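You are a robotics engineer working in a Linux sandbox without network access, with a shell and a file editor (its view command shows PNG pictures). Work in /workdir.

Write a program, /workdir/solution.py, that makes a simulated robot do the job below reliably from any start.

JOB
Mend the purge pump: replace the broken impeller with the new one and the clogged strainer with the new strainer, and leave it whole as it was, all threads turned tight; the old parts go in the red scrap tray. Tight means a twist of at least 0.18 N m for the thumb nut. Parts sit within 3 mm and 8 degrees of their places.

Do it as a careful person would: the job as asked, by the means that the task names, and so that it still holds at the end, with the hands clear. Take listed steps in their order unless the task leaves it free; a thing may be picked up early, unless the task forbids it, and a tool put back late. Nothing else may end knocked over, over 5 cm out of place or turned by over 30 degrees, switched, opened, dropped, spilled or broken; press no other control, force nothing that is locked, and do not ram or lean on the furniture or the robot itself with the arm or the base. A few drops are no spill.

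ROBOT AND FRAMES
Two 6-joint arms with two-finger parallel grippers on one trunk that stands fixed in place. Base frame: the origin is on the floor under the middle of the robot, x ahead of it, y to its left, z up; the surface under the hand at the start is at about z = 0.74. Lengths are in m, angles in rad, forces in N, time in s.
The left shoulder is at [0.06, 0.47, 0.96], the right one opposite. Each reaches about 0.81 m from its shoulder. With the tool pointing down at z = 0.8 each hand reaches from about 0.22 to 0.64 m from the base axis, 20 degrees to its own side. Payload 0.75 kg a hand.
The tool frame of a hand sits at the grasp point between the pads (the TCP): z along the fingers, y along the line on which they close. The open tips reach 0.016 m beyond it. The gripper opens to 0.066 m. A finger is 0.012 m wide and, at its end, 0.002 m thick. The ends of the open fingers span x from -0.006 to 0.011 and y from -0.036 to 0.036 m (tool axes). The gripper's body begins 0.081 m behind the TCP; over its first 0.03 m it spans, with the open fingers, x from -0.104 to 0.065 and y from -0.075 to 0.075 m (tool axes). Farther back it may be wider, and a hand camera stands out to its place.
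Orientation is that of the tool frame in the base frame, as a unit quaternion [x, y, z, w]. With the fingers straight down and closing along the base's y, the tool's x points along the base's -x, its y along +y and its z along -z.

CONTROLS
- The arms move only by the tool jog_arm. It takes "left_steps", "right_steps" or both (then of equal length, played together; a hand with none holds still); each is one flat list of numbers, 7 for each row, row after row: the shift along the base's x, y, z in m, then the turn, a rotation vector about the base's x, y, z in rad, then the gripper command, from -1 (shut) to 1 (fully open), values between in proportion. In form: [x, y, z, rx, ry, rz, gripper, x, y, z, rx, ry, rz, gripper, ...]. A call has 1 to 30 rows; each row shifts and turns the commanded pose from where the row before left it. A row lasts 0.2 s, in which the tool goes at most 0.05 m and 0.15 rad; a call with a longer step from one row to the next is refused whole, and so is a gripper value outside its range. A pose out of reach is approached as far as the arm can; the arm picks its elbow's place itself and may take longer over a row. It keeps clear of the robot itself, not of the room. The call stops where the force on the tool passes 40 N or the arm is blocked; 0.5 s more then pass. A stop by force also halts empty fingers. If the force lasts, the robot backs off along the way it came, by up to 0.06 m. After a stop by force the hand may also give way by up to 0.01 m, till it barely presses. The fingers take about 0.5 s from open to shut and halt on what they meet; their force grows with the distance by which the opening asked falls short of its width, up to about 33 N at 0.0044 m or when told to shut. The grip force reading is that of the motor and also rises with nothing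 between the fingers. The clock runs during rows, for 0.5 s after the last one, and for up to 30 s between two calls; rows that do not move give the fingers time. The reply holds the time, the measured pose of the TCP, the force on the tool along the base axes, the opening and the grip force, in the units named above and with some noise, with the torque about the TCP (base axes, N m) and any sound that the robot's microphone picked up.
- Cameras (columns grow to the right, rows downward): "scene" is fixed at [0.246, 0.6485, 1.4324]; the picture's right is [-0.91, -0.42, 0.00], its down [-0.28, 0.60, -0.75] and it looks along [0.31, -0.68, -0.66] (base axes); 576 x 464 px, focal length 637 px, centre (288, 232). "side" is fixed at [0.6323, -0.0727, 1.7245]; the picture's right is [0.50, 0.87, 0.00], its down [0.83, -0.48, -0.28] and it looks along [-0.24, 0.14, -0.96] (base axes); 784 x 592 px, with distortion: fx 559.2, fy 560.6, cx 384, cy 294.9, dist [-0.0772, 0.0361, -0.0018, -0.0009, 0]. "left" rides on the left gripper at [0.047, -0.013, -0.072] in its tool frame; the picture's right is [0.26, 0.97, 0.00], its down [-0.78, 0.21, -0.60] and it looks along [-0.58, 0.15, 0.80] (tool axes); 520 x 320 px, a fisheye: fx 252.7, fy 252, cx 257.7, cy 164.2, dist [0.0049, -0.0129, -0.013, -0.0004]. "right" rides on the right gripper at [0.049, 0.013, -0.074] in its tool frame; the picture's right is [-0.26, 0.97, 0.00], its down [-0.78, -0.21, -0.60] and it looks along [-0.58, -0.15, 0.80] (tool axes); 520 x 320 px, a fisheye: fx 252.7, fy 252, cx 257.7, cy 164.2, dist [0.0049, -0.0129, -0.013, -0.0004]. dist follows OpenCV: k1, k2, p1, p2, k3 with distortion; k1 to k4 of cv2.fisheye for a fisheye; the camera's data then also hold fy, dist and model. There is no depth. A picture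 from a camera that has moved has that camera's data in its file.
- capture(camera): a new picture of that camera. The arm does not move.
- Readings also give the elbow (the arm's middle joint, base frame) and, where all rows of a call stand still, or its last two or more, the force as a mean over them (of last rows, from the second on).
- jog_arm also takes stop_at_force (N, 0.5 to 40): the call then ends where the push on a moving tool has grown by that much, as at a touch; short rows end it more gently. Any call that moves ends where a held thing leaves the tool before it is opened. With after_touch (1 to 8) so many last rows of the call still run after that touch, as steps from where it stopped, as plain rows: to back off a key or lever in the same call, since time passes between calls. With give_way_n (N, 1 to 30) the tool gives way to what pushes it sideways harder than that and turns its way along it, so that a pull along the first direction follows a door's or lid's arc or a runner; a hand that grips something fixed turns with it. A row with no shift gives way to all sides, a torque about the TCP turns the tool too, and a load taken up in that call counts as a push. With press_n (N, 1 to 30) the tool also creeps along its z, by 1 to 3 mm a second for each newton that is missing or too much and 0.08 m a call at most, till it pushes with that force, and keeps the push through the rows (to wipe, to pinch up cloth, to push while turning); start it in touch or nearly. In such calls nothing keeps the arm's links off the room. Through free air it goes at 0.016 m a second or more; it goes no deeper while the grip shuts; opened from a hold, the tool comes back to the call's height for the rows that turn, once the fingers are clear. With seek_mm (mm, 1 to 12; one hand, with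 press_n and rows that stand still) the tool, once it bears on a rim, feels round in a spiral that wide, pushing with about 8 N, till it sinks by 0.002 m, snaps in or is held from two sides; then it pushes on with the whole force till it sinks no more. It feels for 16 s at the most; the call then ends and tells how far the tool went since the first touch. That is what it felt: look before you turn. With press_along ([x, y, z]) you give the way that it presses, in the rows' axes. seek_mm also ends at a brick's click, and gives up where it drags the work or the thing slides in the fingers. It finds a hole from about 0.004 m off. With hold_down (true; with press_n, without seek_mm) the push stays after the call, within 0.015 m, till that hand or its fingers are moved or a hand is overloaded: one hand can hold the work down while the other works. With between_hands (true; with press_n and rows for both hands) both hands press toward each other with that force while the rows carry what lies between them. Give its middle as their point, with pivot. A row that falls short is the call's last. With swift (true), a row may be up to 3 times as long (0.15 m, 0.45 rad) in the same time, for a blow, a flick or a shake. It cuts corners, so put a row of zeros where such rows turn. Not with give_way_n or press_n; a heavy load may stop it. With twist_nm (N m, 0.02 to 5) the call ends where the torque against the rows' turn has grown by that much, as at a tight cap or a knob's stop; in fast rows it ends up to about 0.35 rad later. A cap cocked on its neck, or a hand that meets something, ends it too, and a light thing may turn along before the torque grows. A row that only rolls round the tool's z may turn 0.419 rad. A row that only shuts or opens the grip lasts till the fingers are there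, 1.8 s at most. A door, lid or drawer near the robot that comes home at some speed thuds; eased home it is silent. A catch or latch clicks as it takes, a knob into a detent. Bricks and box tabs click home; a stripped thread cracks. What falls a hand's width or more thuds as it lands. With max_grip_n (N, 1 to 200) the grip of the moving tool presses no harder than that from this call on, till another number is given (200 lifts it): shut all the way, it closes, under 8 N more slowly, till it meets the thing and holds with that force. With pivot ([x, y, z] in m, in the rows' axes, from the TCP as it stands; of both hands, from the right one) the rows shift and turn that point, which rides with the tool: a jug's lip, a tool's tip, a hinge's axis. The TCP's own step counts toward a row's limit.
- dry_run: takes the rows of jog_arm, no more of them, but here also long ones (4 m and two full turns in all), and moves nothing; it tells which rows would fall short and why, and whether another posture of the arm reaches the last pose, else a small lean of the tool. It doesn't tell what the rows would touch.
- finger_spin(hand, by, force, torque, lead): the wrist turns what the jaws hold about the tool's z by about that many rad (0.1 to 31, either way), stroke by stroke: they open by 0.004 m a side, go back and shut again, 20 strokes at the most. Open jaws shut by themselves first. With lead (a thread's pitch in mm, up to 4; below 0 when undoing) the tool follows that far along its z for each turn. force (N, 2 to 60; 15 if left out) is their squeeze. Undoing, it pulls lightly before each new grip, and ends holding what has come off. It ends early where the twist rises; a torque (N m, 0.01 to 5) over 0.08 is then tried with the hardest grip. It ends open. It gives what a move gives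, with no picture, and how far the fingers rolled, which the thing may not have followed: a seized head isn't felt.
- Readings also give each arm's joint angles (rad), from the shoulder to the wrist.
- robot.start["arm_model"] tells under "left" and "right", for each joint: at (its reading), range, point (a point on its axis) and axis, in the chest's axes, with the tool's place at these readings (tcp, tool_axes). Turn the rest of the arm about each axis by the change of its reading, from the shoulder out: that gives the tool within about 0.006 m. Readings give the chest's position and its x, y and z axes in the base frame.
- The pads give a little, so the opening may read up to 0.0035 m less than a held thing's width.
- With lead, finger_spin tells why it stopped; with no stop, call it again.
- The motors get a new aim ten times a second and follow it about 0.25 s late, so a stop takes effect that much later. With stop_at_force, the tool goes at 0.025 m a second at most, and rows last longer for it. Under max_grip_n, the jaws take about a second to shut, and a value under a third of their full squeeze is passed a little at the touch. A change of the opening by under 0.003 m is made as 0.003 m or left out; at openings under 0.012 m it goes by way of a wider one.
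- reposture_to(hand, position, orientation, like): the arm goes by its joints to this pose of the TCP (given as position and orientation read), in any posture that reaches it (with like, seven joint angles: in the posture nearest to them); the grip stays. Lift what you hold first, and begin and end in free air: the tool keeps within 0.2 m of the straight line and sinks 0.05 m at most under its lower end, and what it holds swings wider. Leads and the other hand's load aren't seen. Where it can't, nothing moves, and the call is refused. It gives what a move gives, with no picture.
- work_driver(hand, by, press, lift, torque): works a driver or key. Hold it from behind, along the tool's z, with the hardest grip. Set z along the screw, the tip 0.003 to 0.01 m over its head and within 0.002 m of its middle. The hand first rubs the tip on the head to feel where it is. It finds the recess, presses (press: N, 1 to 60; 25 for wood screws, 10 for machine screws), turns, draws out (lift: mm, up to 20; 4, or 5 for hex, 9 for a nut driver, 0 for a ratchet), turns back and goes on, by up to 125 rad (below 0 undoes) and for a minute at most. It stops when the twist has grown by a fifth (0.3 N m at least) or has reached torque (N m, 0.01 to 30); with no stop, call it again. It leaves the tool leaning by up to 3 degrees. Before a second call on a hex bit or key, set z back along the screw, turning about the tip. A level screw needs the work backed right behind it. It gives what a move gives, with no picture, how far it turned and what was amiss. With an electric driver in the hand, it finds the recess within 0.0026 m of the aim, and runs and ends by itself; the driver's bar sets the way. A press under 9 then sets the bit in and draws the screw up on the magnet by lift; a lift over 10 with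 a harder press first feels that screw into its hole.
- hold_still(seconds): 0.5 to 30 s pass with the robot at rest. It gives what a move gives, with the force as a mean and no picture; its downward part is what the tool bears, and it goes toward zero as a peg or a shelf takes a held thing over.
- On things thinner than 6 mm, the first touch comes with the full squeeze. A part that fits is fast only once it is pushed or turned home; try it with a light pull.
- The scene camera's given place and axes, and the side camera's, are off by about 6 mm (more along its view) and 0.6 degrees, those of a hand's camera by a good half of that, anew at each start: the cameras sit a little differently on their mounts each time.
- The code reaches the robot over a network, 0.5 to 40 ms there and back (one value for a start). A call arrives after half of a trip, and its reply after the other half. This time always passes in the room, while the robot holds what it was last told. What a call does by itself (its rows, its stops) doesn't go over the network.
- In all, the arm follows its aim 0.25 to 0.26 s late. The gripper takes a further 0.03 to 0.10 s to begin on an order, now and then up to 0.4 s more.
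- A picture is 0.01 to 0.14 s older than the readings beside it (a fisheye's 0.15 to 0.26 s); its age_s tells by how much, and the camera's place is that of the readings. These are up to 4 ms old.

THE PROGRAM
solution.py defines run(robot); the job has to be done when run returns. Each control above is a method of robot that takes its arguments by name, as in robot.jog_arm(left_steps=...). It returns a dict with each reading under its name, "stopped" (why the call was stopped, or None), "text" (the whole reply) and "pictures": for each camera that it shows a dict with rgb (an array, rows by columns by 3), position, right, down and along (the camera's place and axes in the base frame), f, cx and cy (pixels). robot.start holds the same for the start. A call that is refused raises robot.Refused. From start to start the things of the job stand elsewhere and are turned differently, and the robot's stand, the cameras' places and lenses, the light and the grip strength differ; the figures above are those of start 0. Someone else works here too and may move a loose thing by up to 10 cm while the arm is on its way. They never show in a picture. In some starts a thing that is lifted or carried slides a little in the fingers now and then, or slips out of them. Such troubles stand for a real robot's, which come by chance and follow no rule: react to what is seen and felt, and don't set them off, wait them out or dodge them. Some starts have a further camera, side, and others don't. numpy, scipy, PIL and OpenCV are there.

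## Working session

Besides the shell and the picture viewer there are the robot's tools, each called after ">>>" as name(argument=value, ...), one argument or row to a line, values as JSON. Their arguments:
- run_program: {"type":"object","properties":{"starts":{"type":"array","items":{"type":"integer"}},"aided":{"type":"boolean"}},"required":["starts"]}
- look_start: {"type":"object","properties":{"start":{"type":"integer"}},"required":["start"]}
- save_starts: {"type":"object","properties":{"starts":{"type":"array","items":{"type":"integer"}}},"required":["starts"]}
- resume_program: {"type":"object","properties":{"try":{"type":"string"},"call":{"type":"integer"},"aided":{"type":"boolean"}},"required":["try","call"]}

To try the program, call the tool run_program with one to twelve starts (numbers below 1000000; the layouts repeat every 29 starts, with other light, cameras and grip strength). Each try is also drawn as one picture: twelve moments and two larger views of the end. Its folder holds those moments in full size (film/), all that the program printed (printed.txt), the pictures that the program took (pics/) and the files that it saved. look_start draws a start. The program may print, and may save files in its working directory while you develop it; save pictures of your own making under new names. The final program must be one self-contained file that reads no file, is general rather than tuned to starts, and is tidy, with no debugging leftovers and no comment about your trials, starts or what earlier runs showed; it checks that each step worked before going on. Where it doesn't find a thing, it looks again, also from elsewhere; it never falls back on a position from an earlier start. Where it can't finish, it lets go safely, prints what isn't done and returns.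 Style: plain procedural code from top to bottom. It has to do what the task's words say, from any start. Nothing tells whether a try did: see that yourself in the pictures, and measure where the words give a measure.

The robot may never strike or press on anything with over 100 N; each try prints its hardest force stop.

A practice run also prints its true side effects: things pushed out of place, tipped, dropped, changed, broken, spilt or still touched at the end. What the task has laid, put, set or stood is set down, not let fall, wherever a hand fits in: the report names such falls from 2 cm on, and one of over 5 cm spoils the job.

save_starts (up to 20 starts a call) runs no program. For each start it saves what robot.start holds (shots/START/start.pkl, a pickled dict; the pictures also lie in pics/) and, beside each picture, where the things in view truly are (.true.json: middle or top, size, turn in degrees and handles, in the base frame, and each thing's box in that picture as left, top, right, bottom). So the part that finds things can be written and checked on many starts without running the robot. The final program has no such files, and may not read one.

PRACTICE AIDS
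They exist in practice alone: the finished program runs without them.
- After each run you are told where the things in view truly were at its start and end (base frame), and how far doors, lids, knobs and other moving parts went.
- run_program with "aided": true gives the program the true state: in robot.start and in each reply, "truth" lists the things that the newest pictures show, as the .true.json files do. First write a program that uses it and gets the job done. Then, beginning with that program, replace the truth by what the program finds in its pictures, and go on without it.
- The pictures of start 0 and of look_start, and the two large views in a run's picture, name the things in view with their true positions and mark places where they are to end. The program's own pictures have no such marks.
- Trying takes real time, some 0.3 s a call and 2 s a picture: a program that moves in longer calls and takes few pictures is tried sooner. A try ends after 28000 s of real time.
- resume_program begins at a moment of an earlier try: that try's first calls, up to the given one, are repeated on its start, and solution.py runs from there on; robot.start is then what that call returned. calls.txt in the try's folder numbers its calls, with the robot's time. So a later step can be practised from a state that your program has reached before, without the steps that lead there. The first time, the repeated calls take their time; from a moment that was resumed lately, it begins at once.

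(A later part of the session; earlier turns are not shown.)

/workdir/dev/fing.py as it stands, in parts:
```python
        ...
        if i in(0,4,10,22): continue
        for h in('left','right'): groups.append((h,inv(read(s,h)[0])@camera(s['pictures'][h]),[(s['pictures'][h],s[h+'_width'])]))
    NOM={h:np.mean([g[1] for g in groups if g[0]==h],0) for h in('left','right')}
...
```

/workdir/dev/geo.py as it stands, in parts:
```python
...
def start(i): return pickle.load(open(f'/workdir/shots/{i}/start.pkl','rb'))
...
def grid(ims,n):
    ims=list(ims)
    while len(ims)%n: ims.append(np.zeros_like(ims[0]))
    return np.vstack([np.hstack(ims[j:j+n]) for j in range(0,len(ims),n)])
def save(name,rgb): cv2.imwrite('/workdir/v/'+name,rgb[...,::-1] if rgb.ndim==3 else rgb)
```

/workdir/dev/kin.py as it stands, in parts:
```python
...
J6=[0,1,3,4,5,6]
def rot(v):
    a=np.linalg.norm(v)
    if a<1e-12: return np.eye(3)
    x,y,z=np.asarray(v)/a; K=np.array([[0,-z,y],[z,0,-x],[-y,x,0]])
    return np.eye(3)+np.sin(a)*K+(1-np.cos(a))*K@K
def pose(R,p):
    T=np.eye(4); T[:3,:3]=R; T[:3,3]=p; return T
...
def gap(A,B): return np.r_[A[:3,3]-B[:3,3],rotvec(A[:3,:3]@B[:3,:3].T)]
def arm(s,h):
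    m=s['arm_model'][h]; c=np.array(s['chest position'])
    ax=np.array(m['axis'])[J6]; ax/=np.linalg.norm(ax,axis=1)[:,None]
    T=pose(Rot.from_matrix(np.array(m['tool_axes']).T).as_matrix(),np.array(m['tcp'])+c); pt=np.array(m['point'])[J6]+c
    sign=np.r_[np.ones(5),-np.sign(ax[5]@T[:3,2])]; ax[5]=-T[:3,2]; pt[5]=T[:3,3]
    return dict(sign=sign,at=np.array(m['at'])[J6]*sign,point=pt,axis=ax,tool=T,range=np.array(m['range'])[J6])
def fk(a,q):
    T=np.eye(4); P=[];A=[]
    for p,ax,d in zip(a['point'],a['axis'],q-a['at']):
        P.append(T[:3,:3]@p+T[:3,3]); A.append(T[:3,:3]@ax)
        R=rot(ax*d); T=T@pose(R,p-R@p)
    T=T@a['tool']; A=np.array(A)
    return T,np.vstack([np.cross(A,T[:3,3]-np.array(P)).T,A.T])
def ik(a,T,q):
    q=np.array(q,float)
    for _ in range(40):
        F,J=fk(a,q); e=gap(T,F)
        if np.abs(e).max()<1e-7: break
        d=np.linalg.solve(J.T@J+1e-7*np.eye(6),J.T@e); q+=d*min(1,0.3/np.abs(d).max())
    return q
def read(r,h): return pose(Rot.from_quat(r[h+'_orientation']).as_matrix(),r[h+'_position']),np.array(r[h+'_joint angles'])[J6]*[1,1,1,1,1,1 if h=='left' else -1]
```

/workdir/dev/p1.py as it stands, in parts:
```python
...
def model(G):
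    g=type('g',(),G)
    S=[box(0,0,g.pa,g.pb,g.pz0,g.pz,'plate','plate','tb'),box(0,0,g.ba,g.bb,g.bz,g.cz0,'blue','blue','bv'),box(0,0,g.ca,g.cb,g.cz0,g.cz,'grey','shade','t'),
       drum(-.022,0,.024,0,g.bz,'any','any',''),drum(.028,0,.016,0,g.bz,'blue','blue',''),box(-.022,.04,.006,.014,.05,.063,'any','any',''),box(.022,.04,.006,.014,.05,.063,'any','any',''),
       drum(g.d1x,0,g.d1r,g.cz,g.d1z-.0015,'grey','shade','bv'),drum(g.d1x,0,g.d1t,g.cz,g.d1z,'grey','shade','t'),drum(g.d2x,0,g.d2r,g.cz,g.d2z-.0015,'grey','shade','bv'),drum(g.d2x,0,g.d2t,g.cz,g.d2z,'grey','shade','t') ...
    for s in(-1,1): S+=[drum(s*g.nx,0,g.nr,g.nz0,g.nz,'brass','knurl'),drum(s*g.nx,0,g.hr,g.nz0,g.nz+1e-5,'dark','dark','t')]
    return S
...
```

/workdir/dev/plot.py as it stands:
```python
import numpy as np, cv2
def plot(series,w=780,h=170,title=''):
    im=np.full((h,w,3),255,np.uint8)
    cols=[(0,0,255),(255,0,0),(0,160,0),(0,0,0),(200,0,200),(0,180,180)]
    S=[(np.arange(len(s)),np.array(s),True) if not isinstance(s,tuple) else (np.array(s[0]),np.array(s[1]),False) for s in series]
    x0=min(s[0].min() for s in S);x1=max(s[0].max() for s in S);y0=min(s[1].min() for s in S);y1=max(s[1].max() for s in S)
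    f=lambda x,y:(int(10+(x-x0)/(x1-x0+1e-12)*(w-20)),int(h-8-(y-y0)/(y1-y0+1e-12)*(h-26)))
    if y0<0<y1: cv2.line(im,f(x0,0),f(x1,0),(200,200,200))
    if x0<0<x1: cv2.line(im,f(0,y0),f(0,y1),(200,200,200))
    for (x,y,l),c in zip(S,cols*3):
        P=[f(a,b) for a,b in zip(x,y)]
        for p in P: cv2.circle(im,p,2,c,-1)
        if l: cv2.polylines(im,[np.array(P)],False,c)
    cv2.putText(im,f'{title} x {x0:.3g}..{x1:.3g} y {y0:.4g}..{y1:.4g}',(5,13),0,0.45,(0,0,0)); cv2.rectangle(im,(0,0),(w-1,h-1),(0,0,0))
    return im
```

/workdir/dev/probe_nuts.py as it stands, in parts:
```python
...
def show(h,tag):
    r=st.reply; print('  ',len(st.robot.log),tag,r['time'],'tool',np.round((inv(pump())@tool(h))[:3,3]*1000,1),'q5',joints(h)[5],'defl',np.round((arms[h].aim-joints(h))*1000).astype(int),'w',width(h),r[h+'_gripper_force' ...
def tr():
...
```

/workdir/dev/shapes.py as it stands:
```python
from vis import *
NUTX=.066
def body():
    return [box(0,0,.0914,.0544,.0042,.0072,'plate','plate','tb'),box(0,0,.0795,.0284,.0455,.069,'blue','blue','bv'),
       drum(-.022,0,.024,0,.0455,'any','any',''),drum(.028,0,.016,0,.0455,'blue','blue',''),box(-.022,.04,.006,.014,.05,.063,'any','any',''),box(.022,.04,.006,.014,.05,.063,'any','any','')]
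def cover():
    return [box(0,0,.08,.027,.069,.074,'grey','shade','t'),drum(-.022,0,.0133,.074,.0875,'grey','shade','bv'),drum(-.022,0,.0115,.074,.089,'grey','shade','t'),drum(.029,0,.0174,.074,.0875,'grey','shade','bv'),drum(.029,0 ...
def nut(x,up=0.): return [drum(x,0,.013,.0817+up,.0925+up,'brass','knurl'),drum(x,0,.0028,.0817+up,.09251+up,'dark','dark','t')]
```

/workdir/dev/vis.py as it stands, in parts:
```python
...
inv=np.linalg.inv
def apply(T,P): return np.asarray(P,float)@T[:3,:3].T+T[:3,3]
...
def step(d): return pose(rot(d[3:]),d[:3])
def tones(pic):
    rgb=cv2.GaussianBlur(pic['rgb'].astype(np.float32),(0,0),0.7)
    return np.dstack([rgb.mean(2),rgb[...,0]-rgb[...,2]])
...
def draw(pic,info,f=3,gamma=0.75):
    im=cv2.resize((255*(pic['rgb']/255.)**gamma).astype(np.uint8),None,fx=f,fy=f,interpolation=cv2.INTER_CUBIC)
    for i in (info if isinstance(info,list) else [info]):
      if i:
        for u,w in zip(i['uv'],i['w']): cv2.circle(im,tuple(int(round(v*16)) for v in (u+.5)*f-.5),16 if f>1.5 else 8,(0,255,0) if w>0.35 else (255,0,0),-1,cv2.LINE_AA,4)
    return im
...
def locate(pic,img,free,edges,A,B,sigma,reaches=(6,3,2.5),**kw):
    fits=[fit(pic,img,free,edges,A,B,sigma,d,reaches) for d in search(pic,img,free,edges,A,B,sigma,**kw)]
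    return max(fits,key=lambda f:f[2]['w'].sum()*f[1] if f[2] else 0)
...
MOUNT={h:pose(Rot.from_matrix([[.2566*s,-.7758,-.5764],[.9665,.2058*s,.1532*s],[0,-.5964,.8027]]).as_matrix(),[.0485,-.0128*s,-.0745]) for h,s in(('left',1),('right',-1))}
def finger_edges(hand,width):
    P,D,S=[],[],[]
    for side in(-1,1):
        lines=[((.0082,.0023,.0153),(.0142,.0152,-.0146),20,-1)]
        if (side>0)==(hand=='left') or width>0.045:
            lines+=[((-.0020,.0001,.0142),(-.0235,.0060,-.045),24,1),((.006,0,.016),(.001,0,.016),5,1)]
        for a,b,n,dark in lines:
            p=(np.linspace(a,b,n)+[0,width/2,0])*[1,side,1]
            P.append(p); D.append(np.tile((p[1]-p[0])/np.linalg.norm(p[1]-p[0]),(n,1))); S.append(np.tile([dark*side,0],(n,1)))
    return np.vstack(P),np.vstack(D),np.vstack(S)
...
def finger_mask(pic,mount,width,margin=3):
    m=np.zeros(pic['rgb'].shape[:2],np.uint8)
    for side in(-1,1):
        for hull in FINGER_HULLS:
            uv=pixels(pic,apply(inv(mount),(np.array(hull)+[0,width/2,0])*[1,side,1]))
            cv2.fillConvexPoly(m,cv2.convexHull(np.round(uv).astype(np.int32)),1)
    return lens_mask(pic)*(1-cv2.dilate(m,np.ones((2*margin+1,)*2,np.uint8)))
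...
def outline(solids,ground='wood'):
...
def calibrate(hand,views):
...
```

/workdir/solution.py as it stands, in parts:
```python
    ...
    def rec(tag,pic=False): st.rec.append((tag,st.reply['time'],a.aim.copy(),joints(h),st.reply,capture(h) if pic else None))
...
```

View /workdir/v/a.png

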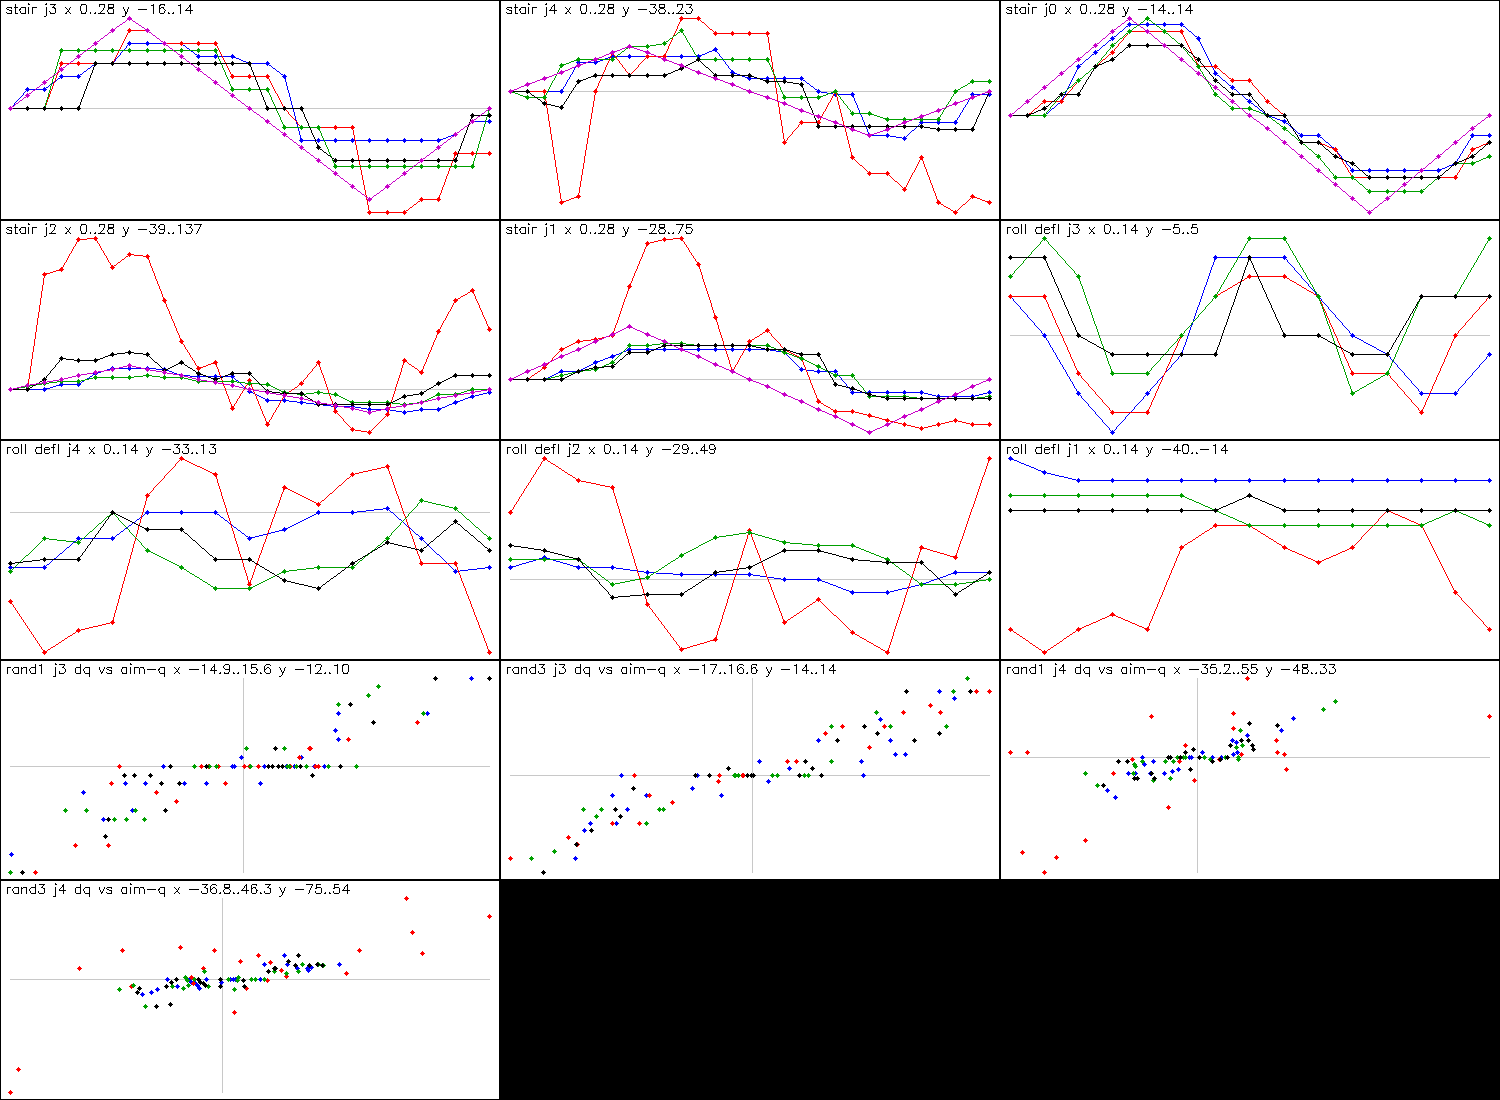

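```bash
cd /workdir/dev; cat > idn2.py <<'E'
from geo import *
from mot import *
from plot import plot
np.set_printoptions(precision=1,suppress=True,linewidth=200)
R=[pickle.load(open(f'../runs/008_start{s}/log.pkl','rb')) for s in(0,9,10,22)]
ims=[]
for r in R:
    h=r[2]['h']; m=r[3][h].model; rec=r[2]['rec']; print(rec[0][3]*1000)
    T0=fk(m,rec[0][3])[0]; u=T0[:3,3]-m['point'][1]; u[2]=0; u/=np.linalg.norm(u); B=np.array([u,np.cross([0,0,1],u),[0,0,1]])
    E=np.array([np.kron(np.eye(2),B)@gap(read(x[4],h)[0],fk(m,x[2])[0]) for x in rec])*1000
    Wr=np.array([np.linalg.norm(apply(read(x[4],h)[0],[0,0,-.2])-m['point'][1])-np.linalg.norm(apply(fk(m,x[2])[0],[0,0,-.2])-m['point'][1]) for x in rec])*1000
    ims+=[plot([E[:,0],E[:,1],Wr],1000,260,'radial,tang,wrist dist'),plot([(np.array([x[3][2]-x[2][2] for x in rec]))*1000,E[:,4]],900,260,'elbow, pitch')]
    if r is R[1]:
        for x,e in list(zip(rec,E))[:12]+list(zip(rec,E))[34:44]: print(x[0],x[1],(x[2]-rec[0][2])*1000,(x[3]-rec[0][2])*1000,e)
print([(i,x[0]) for i,x in enumerate(rec) if x[0][:6]!=rec[i-1][0][:6] and x[0][:2] not in('ra','af','sh')])
save('a.png',grid(ims,2))
E
python3 idn2.py
```

```text
[ 969.  614. 1237.   -3. 1292. 1314.]
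[ 920. 1100.  323.   -5. 1723. 1157.]
arrive 12.9 [0. 0. 0. 0. 0. 0.] [-0.1 10.   7.2 -0.1 -0.7 -9.8] [-1.1  0.5 -7.5  0.1 14.  -7.7]
hold 14.3 [0. 0. 0. 0. 0. 0.] [-0.1 11.   3.2 -0.1 -0.7 -9.8] [-0.8  0.5 -7.3  0.1 14.  -7.7]
hold 15.8 [0. 0. 0. 0. 0. 0.] [-0.1 11.   3.2 -0.1 -0.7 -9.8] [-0.8  0.5 -7.4  0.1 14.  -7.7]
hold 19.4 [0. 0. 0. 0. 0. 0.] [-0.1 11.   2.2 -2.1 -0.7 -9.8] [-0.7  0.5 -7.5  0.1 14.  -7.7]
centre 20.1 [-0.1 -8.  -4.8 -2.1 -0.7 -9.8] [-0.1 11.   7.2 -2.1 -6.7 -9.8] [ -1.9   0.3 -15.5  -0.3  26.4   1.6]
hold 21.1 [-0.1 -8.  -4.8 -2.1 -0.7 -9.8] [-0.1 11.   3.2 -2.1 -2.7 -9.8] [ -1.7   0.4 -14.4  -1.3  24.7   1.6]
hold 23.6 [-0.1 -8.  -4.8 -2.1 -0.7 -9.8] [-0.1 11.   2.2 -2.1 -2.7 -9.8] [ -1.6   0.2 -14.   -1.3  24.7   1.6]
stair3 24.4 [-0.1 -8.  -4.8 -0.1 -0.7 -9.8] [ -0.1  11.  -15.8  -2.1   6.3  -9.8] [-0.7  0.3 -7.5  3.5 13.7  1.9]
stair3 25.1 [-0.1 -8.  -4.8  1.9 -0.7 -9.8] [ -0.1  11.  -18.8  -2.1   7.3  -9.8] [-0.7  0.7 -7.4  5.4 13.7  2.3]
stair3 25.9 [-0.1 -8.  -4.8  3.9 -0.7 -9.8] [ -0.1  11.  -18.8   4.9   7.3 -12.8] [-0.7 -0.1 -7.8 -1.5 14.3 -1.5]
stair3 26.6 [-0.1 -8.  -4.8  5.9 -0.7 -9.8] [ -0.1  13.  -18.8   4.9   7.3 -12.8] [-0.8  0.2 -7.8  0.5 14.3 -3.1]
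stair3 27.3 [-0.1 -8.  -4.8  7.9 -0.7 -9.8] [ -0.1  13.  -18.8   4.9   7.3 -12.8] [-0.8  0.6 -7.8  2.5 14.3 -2.8]
stair3 44.3 [-0.1 -8.  -4.8 -2.1 -0.7 -9.8] [ -0.1  25.  -46.8  -9.1  23.3 -11.8] [-0.4  1.1 -6.8  6.  13.4 -0.3]
stair4 45.1 [-0.1 -8.  -4.8 -2.1  1.3 -9.8] [ -0.1  25.  -48.8  -9.1  23.3 -11.8] [ 0.   1.1 -6.7  6.  11.4 -0.4]
stair4 45.8 [-0.1 -8.  -4.8 -2.1  3.3 -9.8] [ -0.1  25.  -48.8  -7.1  23.3 -11.8] [ 0.4  1.1 -7.   6.   9.4 -0.4]
stair4 46.5 [-0.1 -8.  -4.8 -2.1  5.3 -9.8] [ -0.1  22.   23.2  -7.1 -11.7 -11.8] [ -2.5   1.2 -25.1   6.4  39.7  -2.3]
stair4 47.3 [-0.1 -8.  -4.8 -2.1  7.3 -9.8] [ -0.1  20.   21.2  -7.1  -9.7 -11.8] [ -2.4   1.  -24.2   6.4  37.7  -2.3]
stair4 48.0 [-0.1 -8.  -4.8 -2.1  9.3 -9.8] [ -0.1  18.  -32.8  -0.1  23.3 -11.8] [-0.6 -0.3 -7.7 -1.3 14.7 -0.4]
stair4 48.7 [-0.1 -8.  -4.8 -2.1 11.3 -9.8] [ -0.1  29.  -51.8  -2.1  35.3 -11.8] [ 0.2 -0.  -7.1  1.4 13.4 -0.4]
stair4 49.5 [-0.1 -8.  -4.8 -2.1 13.3 -9.8] [ -0.1  25.  -39.8  -2.1  28.3 -11.8] [ 0.2 -0.1 -9.2  0.7 14.1 -2.4]
stair4 50.2 [-0.1 -8.  -4.8 -2.1 11.3 -9.8] [ -0.1  27.  -50.8  -2.1  34.3 -11.8] [ 0.2 -0.  -7.8  0.4 11.7 -0.5]
stair4 50.9 [-0.1 -8.  -4.8 -2.1  9.3 -9.8] [ -0.1  29.  -50.8  -2.1  34.3 -11.8] [-0.2 -0.  -7.7  0.4 13.7 -0.4]
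[ 866.  775.  941.    0. 1429. -740.]
[ 880.  909.  700.    2. 1532. -911.]
[(0, 'arrive'), (1, 'hold'), (4, 'centre'), (5, 'hold'), (7, 'stair3'), (35, 'stair4'), (63, 'stair0'), (91, 'stair2'), (119, 'stair1'), (211, 'roll'), (226, 'home'), (227, 'jaws')]
```

View /workdir/v/a.png

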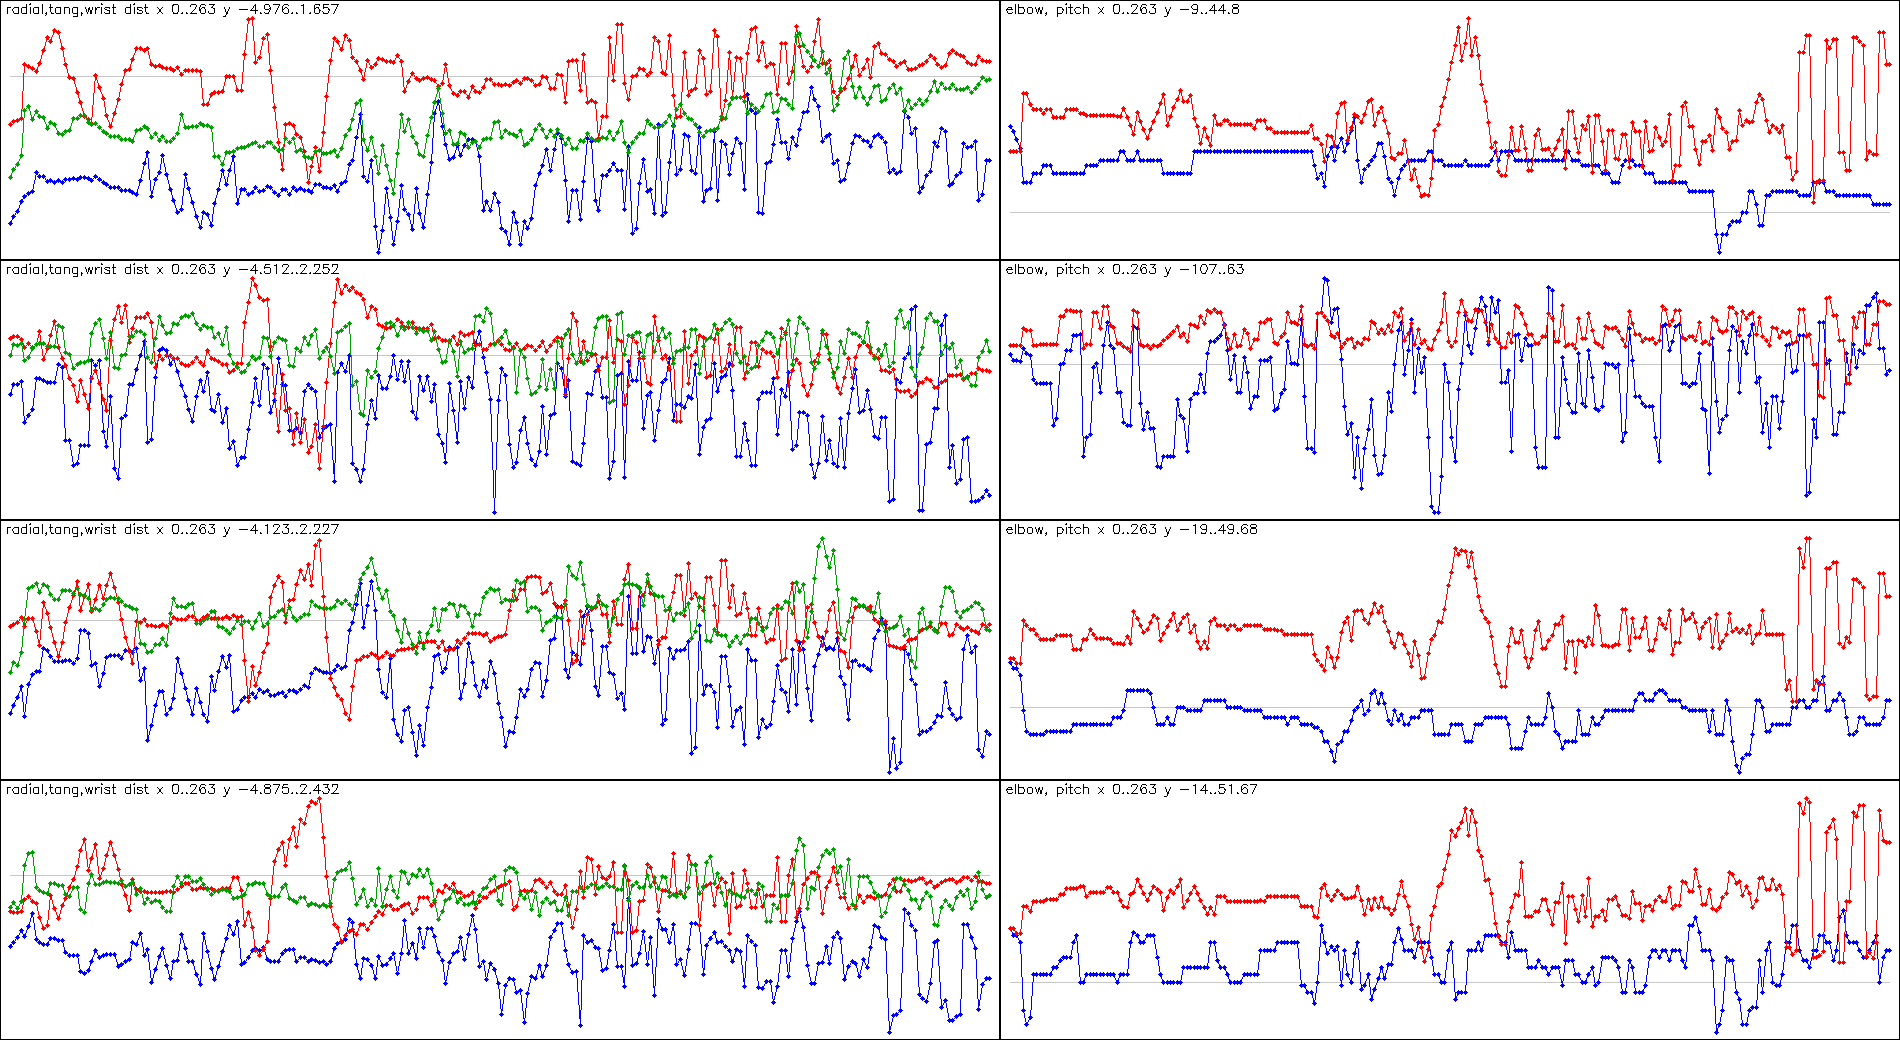

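```bash
cd /workdir/dev; cat p3.py; python3 p3.py | tail -22
```

```text
from p1 import *
G,views=pickle.load(open('p2.pkl','rb'))
def feats(v,kinds):
    q=v['q']; T,J=fk(v['arm'],q); R=T[:3,:3]; F=[]
    if 'j' in kinds: F.append(J*0.03)
    if 'p' in kinds: F.append(np.eye(6)[:,[0,1,2,5]]*[.001,.001,.001,.005])
    if 'w' in kinds: F.append(np.eye(6)*([.003]*3+[.03]*3))
    if 't' in kinds: F.append(np.kron(np.eye(2),R)*([.002]*3+[.03]*3))
    if 'g' in kinds: 
        tau=-(J[2]+np.cross(J[3:].T,-0.1*R[:,2])[:,2]); F.append(J*tau*0.05)
    if 'b' in kinds:
        tau=-(J[2]+np.cross(J[3:].T,-0.1*R[:,2]-0.01*R[:,0])[:,2]); F.append(J*np.tanh(tau/.003)*0.005)
    if 'd' in kinds: F.append(J*v['dir']*.003)
    return np.hstack(F)
wt=1/np.array([.0005]*3+[.003]*3)
for kinds in ('w','tp','jp','wt','jtp','jwt','jgp','jgtp','jgtbp','jgtdp'):
  R=[]
  for st in (0,4,10,22):
   for h in('left','right'):
    V=[v for v in views if v['st']==st and v['h']==h]
    for a,b in zip(V[:1]+V,V): b['dir']=np.sign(b['q']-a['q'])
    E=[gap(v['W']@inv(v['M']@v['T']),v['read']) for v in V]; F=[feats(v,kinds) for v in V]
    for k in range(len(V)):
        A=np.vstack([f*wt[:,None] for i,f in enumerate(F) if i!=k]); b=np.hstack([e*wt for i,e in enumerate(E) if i!=k])
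        x=np.linalg.solve(A.T@A+np.eye(A.shape[1]),A.T@b); R.append(E[k]-F[k]@x)
    if kinds=='jtp': print('   ',x[:6]*30,x[10:]*([2]*3+[30]*3))
  print(kinds,np.round(np.std(R,0)*1000,2).tolist(),np.abs(R).max(0)*1000)
w [0.8, 0.76, 1.0, 4.75, 5.45, 4.43] [ 2.   1.9  2.6 14.7 11.7 10.9]
tp [0.68, 0.67, 1.01, 14.95, 15.65, 5.68] [ 2.   1.8  2.7 42.8 39.6 15.9]
jp [0.58, 0.57, 0.45, 3.95, 3.44, 2.61] [1.6 1.8 1.2 9.6 8.5 8.9]
wt [0.67, 0.66, 1.02, 3.08, 3.74, 4.55] [ 2.1  1.8  2.7  9.1  9.9 13.1]
    [  6.5   7.5  -5.2 -38.8  13.4   9.9] [ 0.6  0.  -0.   2.1 -8.5 -9.9]
    [ -5.3  -5.2  -3.   33.2 -10.6   8.3] [ 0.9 -0.1  0.2 -3.4 -9.2  8.3]
    [  6.5  -5.7   5.1   1.5 -21.5  -7.9] [ 0.5  0.5 -0.1  3.2 -6.5  7.9]
    [ -4.3 -11.1  15.5  22.1 -29.8   6.5] [ 1.3  0.5 -0.   1.1 -4.   6.5]
    [-12.5  -4.7   3.6  48.3 -11.6  -5.5] [ 0.6  1.1 -0.3  2.4 -7.4  5.6]
    [ -3.2  -8.1  16.9  27.2 -25.9  14. ] [ -0.3  -0.8  -1.5  -3.2 -10.5  14. ]
    [-15.2   4.4 -10.9  27.9  38.1   9.8] [-0.   0.4 -0.7  4.6 -7.4 -9.8]
    [ 16.7  10.6 -11.7 -50.6   4.1  16.3] [ 0.6 -0.2 -0.6  0.2 -4.3 16.3]
jtp [0.59, 0.48, 0.43, 2.59, 2.74, 2.43] [1.9 1.3 1.2 6.9 6.6 8.3]
jwt [0.51, 0.46, 0.45, 2.61, 2.75, 2.35] [1.7 1.3 1.3 6.4 6.8 7.7]
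jgp [0.59, 0.55, 0.46, 3.89, 3.34, 2.64] [1.5 1.7 1.3 9.9 8.3 8.9]
jgtp [0.59, 0.5, 0.46, 2.54, 2.72, 2.41] [1.9 1.4 1.3 7.3 6.8 8.3]
jgtbp [0.59, 0.51, 0.46, 2.52, 2.6, 2.42] [1.7 1.4 1.4 7.8 6.3 8.3]
jgtdp [0.52, 0.44, 0.49, 2.62, 2.55, 2.37] [1.5 1.4 1.2 7.8 6.9 8.6]
```

```bash
cd /workdir/dev; cp mot.py mot_old.py; python3 - <<'E'
s=open('vis.py').read()
s=s.replace("((.0082,.0023,.0153),(.0142,.0152,-.0146)","((.0086,.0023,.0154),(.0149,.0152,-.0145)").replace("((-.0020,.0001,.0142),(-.0235,.0060,-.045)","((-.0016,.0001,.0142),(-.0226,.0060,-.0452)")
open('vis.py','w').write(s)
E
cat > mot.py <<'E'
from vis import *
from types import SimpleNamespace
import pickle
HANDS=('left','right'); SIDE={'left':1,'right':-1}
DOWN=np.diag([-1.,1,-1]); OPEN=0.066; BOARD=0.749
st=SimpleNamespace(); arms={}
class Trouble(Exception): pass
def grip_value(w): return float(np.clip(2*w/OPEN-1,-1,1))
def call(name,**kw):
    r=getattr(st.robot,name)(**kw)
    if 'left_position' in r: st.reply=r
    return r
def joints(h): return np.array(st.reply[h+'_joint angles'])[J6]*arms[h].model['sign']
def width(h): return st.reply[h+'_width']
def errors(h): return st.x[12*HANDS.index(h):][:12]
def tool(h,q=None): return fk(arms[h].model,(joints(h) if q is None else q)+errors(h)[:6])[0]
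def jac(h,q=None): return fk(arms[h].model,(joints(h) if q is None else q)+errors(h)[:6])[1]
def mount(h): return step(errors(h)[6:])@arms[h].mount
def solve(h,T,q):
    e=errors(h)[:6]; return ik(arms[h].model,T,q+e)-e
def setup(robot):
    st.robot=robot; st.reply=robot.start
    st.x=np.zeros(27); st.P=np.diag(np.array(([.015,.012,.015,.04,.04,.025]+[.0004,.0004,.0006]+[.003]*3)*2+[.03,.03,.2])**2)
    for i,h in enumerate(HANDS):
        arms[h]=SimpleNamespace(model=arm(robot.start,h),grip=OPEN,mount=MOUNT[h])
        T,q=read(robot.start,h); arms[h].aim=ik(arms[h].model,pose(DOWN,T[:3,3]+[0,0,.0065]),q)
        H=np.zeros((3,27)); H[:,12*i:12*i+6]=fk(arms[h].model,np.array([.9,.7,1.1,0,1.35,0]))[1][:3]
        kalman(H,np.zeros(3),[.004]*3)
def kalman(H,e,sd):
    K=st.P@H.T@inv(H@st.P@H.T+np.diag(np.square(sd))); st.x=st.x+K@e; st.P=st.P-K@H@st.P
def pump(): return pose(rot([0,0,st.x[26]]),[st.x[24],st.x[25],BOARD])
def line(A,B,speed):
    e=gap(B,A); n=int(max(1,np.ceil(np.linalg.norm(e[:3])/(0.2*speed)),np.ceil(np.linalg.norm(e[3:])/0.12)))
    return [pose(rot(e[3:]*k/n)@A[:3,:3],A[:3,3]+e[:3]*k/n) for k in range(1,n+1)]
def send(h,aims,**kw):
    a=arms[h]; rows=[]
    for aim in aims:
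        if isinstance(aim,tuple): aim,a.grip=aim
        if np.abs(aim-a.aim)[:5].max()<1e-9:
            e=np.r_[0,0,0,-fk(a.model,a.aim)[0][:3,2]*(aim-a.aim)[5]]; n=np.linalg.norm(e)/0.415
        else:
            e=gap(fk(a.model,aim)[0],fk(a.model,a.aim)[0]); n=max(np.linalg.norm(e[:3])/0.049,np.linalg.norm(e[3:])/0.149)
        n=int(max(1,np.ceil(n))); rows+=[[*(e/n),grip_value(a.grip)]]*n; a.aim=aim
    for k in range(0,len(rows),30):
        r=call('jog_arm',**{h+'_steps':np.ravel(rows[k:k+30]).tolist()},**kw)
        if 'reach' in r['text']: raise Trouble([l for l in r['text'].split('\n') if 'reach' in l])
        if r['stopped']: a.aim=joints(h); raise Trouble(r['stopped'])
    return r
def aim_for(h,q,way=0):
    r=abs(fk(arms[h].model,q)[1][2,1]-.5*fk(arms[h].model,q)[1][2,4])
    return q+[0,-.037*r,-.002,0,0,0]+way*np.array([.0025,.029*r,.008,.0035,.0035,.004])
def follow(h,path,press=False,**kw):
    way=np.zeros(6); aims=[]
    for a,b in zip([joints(h)]+path,path):
        way=np.where(np.abs(b-a)>3e-4,np.sign(b-a),way); aims.append(aim_for(h,b,way))
    return send(h,aims+aims[-1:]+([] if press else [aim_for(h,path[-1])]),**kw)
def move(h,*targets,speed=0.15,grip=None,**kw):
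    q=joints(h); T=tool(h); path=[]
    if grip is not None: arms[h].grip=grip
    for B in targets:
        for W in line(T,B,speed): q=solve(h,W,q); path.append(q)
        T=B
    if min(q[2] for q in path)<.4: raise Trouble('too far')
    return follow(h,path,**kw)
def relax(h): return send(h,[aim_for(h,joints(h))])
def jaws(h,w,**kw): return send(h,[(arms[h].aim,w)],**kw)
def rolled(h,angle): return np.r_[arms[h].aim[:5],angle]
def creep(h,shift,speed=.02,**kw):
    """shoulder and wrist only"""
    q=joints(h); p=tool(h)[:3,3]; n=int(np.ceil(np.linalg.norm(shift)/(.2*speed))); path=[]
    for k in range(1,n+1):
        q=q.copy()
        for _ in range(2): q[[1,3,4]]+=np.linalg.solve(jac(h,q)[:3,[1,3,4]],p+np.array(shift)*k/n-tool(h,q)[:3,3])
        path.append(q)
    return follow(h,path,**kw)
def settle(h,T,tol=0.0005,tol_z=0.0015,tol_tilt=0.02,tol_yaw=0.03,tries=5):
    out=[]
    for k in range(tries+1):
        q=joints(h); e=gap(T,tool(h)); out.append(np.round(e*1000,1).tolist()); J=jac(h)
        if np.linalg.norm(e[3:5])>tol_tilt and k<tries-1: dq=np.linalg.solve(J,e); dq[np.abs(dq)<.002]=0
        else:
            use=[1,3,4,5]; dq=np.zeros(6)
            if abs(e[2])>tol_z: dq[1]=e[2]/J[2,1]
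            dq[3:]=np.linalg.solve(J[[0,1,5],3:],(e-J@dq)[[0,1,5]])
            dq[3:]*=np.abs(dq[3:])>[tol/.2,tol/.2,tol_yaw]
        if k==tries or not dq.any(): break
        follow(h,[q+dq])
    print('settle',out)
def capture(cam):
    r=call('capture',camera=cam); st.truth=r.get('truth'); return r['pictures'][cam]
def look(h,solids,sigma=None,name='pump',free=None):
    a=arms[h]; pic=capture(h); T=tool(h); A,B=inv(mount(h)),inv(T)@pump(); st.pic=pic
    m=finger_mask(pic,a.mount,width(h))
    d,score,info=locate(pic,tones(pic),m if free is None else m*free(pic),outline(solids),A,B,sigma or [.004]*3+[.02]*3)
    rel=step(d)@B
    st.n=getattr(st,'n',0)+1; cv2.imwrite(f'look{st.n:03d}_{name}.jpg',draw(pic,info,2)[...,::-1])
    if score<.35: raise Trouble('look %d score %.2f'%(st.n,score))
    e=gap(pump()@inv(rel),T); i=12*HANDS.index(h)
    H=np.zeros((6,27)); H[:,i:i+6]=jac(h); H[:,i+6:i+12]=np.kron(np.eye(2),T[:3,:3])
    H[0,24]=H[1,25]=H[5,26]=-1; H[:3,26]=-np.cross([0,0,1],T[:3,3]-pump()[:3,3])
    st.P[24:,24:]+=np.diag([.0005,.0005,.003])**2
    kalman(H,e,[.0006]*3+[.003]*3)
    print('look',st.n,h,'score %.2f'%score,'innov',np.round(e*1000,1).tolist(),'pump',np.round(st.x[24:26],4).tolist(),round(np.degrees(st.x[26]),2),'tool in pump',np.round(inv(rel)[:3,3]*1000,1).tolist())
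    return tool(h)@mount(h)@A@rel
def touched(): st.P[24:,24:]+=np.diag([.003,.003,.02])**2
def at(x,y,z,yaw=0.,lean=0.): return pose(rot([0,0,yaw])@rot([0,-lean,0])@DOWN,[x,y,z])
def yaw_of(T): return np.arctan2(-T[0,1],T[1,1])
def wrap(a,p=2*np.pi): return (a+p/2)%p-p/2
def radial(h,p): return np.arctan2(p[1]-.47*SIDE[h],p[0]-.06)
def far(h,p): return np.hypot(p[1]-.47*SIDE[h],p[0]-.06)
class Recorder:
    def __init__(s,robot): s.robot=robot; s.start=robot.start; s.Refused=robot.Refused; s.log=[]
    def __getattr__(s,name):
        def f(**kw):
            r=getattr(s.robot,name)(**kw)
            if name=='capture' and kw['camera'] in arms: h=kw['camera']; r['ctx']=dict(tool=tool(h),mount=mount(h),fmount=arms[h].mount,width=width(h),pump=pump(),tag=getattr(st,'tag',''))
            s.log.append((name,kw,r)); return r
        return f
import sys,time,traceback
def state(): return {k:v for k,v in vars(st).items() if k!='robot'}
def probe(robot,main):
    robot=Recorder(robot); t=time.time()
    sys.stdout=open('out.txt','w',1)
    try: main(robot)
    except Exception: print(traceback.format_exc())
    finally: pickle.dump((robot.start,robot.log,state(),arms),open('log.pkl','wb')); print('real',time.time()-t)
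def mark(tag):
    n=len(st.robot.log)+getattr(st,'base',0)
    pickle.dump((state(),arms,n),open(f'state_{tag}.pkl','wb')); print('MARK',tag,n)
def restore(robot,f):
    s,a,n=pickle.load(open(f,'rb')); vars(st).update(s); arms.update(a); st.robot=robot; st.base=n
def show(h,tag):
    r=st.reply; print('  ',len(st.robot.log),tag,r['time'],'tool',np.round((inv(pump())@tool(h))[:3,3]*1000,1).tolist(),'q5',joints(h)[5],'defl',np.round((arms[h].aim-joints(h))*1000).astype(int),'w',width(h),r[h+'_gripper_force'],'F',r[h+'_wrist_force'],'M',r[h+'_ft_torque'][2],[l for l in r['text'].split('\n') if 'sound' in l or 'heard' in l] or '')
def tr(*names):
    print('   T',[(t['name'][:9],t['centre'],t['yaw'],t['tilt']) for t in st.truth if 'tilt' in t and any(n in t['name'] for n in names or ('nut','body'))])
E
cd ..; cat > solution.py <<'E'
import sys; sys.path.insert(0,'/workdir/dev')
from mot import *
from shapes import *
def run(robot): probe(robot,main)
def scene(): return body()+cover()+[s for k,u in st.up.items() if u is not None for s in nut(k*NUTX,u)]
def spot(h,r):
    best=None; B=st.board
    for x in np.arange(B[0]-.17+r,B[0]+.17-r,.01):
        for y in np.arange(B[1]-.317+r,B[1]+.317-r,.01):
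            c=min(np.hypot(x-a,y-b)-k for a,b,k in st.taken)
            if .3<far(h,(x,y))<.55 and (best is None or c>best[0]): best=c,x,y
    st.taken.append((*best[1:],r)); print('spot',best); return best[1:]
def unscrew(h,k):
    a=arms[h]
    move(h,at(.38,st.x[25]+SIDE[h]*.17,.92)); V=[]
    for w in (OPEN,.02):
        jaws(h,w); V.append((capture(h),width(h)))
    a.mount=calibrate(h,V); touched()
    move(h,pump()@at(k*.04,-.03,.17,np.pi/2),grip=OPEN); look(h,scene(),[.008]*3+[.05]*3)
    mid=0 if h=='left' else np.pi; yaw=mid+SIDE[h]*.9
    move(h,pump()@at(k*NUTX,0,.118,yaw),grip=.035); W=look(h,scene())
    settle(h,W@at(k*NUTX,0,.116,yaw),tol=.0008,tol_z=.004)
    creep(h,(W@at(k*NUTX,0,.099))[:3,3]-tool(h)[:3,3]); W=look(h,scene())
    settle(h,W@at(k*NUTX,0,.099,yaw),tol=.0007)
    show(h,'start'); mark('on%d'%k); turned=0; home=a.aim[5]; lo=home-SIDE[h]*.9-.9; hi=lo+1.8
    for n in range(1,24):
        send(h,[rolled(h,lo),(rolled(h,lo),0.),rolled(h,hi)]); turned+=hi-lo; st.up[k]=min(.006,turned/2/np.pi*.001)
        if n%4==1: show(h,'turned')
        if n==23: break
        jaws(h,.033)
        if n%4==0:
            send(h,[rolled(h,home)]*2); touched(); W=look(h,scene()); tr()
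            settle(h,W@at(k*NUTX,0,.099+st.up[k],yaw),tol=.0008,tol_z=.0015,tol_yaw=1,tries=3)
    show(h,'last'); capture(h); tr()
    for j in range(3): creep(h,[0,0,.006]); show(h,'pull')
    capture(h); tr(); return True
def main(robot):
    setup(robot); T=robot.start['truth']; get=lambda n:[t for t in T if t['name']==n and 'centre' in t][0]
    b=get('purge pump body'); st.x[24:]=*b['centre'][:2],np.radians(b['yaw']); st.up={-1:0.,1:0.}
    st.board=get('purge pump parts board')['centre']; st.taken=[(*get(n)['centre'][:2],r) for n,r in(('purge pump body',.11),('new impeller',.021),('new strainer',.012),('red scrap tray',.085))]
    st.first=T; st.spots={}
    for h in HANDS: move(h,at(.28,.42*SIDE[h],1.0))
    for h,k in (('right',1),('left',-1)):
        unscrew(h,k)
        st.up[k]=None; U=tool(h); U[2,3]+=.03; move(h,U,speed=.06); capture(h)
        x,y=st.spots[k]=spot(h,.03); yaw=radial(h,(x,y))
        send(h,[rolled(h,0)]); move(h,at(x,y,.9,yaw),at(x,y,.79,yaw)); st.tag='nut held'; capture(h)
        creep(h,[0,0,.749+.025-.004-tool(h)[2,3]],press=True); show(h,'down'); relax(h); capture(h)
        jaws(h,.05); st.tag='nut down'; move(h,at(x,y,.80,yaw),speed=.05); capture(h); tr(); move(h,at(x,y,.81,yaw,.5)); capture(h); move(h,at(x,y,.9,yaw),at(.28,.42*SIDE[h],1.0)); st.tag=''
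    capture('scene'); mark('nuts')
    h='left'; touched(); yaw=np.pi/2
    move(h,pump()@at(-.022,0,.16,yaw),pump()@at(-.022,0,.112,yaw),grip=.035); W=look(h,scene())
    settle(h,W@at(-.022,0,.112,yaw),tol=.0008,tol_z=.004)
    creep(h,(W@at(-.022,0,.094))[:3,3]-tool(h)[:3,3]); W=look(h,scene()); settle(h,W@at(-.022,0,.094,yaw),tol=.0007)
    jaws(h,0); show(h,'cover'); st.tag='cover up'
    for j in range(5): creep(h,[0,0,.006]); show(h,'pull'); capture(h); tr('cover','body')
    U=tool(h); U[2,3]+=.03; move(h,U,speed=.05); capture(h); tr('')
    move(h,at(.3,.3,.95,yaw_of(tool(h)))); capture(h); tr('cover'); capture('scene'); tr(''); mark('open')
    h='right'; st.tag='open'; move(h,pump()@at(.06,-.03,.2,np.pi/2),grip=OPEN)
    for x,y,z,yaw,lean in((.03,-.03,.15,1.57,0),(.03,.0,.115,1.57,0),(.03,.02,.115,1.57,.1),(0,0,.12,1.9,.2),(-.022,.02,.115,1.7,.2),(-.022,0,.115,2.3,.35),(.029,0,.11,2.6,.35),(.066,0,.115,2.3,0),(.066,0,.115,3.1,0),(.05,-.05,.11,1.57,.5)):
        try: move(h,pump()@at(x,y,z,yaw,lean))
        except Trouble as e: print(e); continue
        capture(h)
    tr(''); move(h,pump()@at(.06,-.03,.2,np.pi/2)); mark('seen')
E
```

```text
(no output)
```

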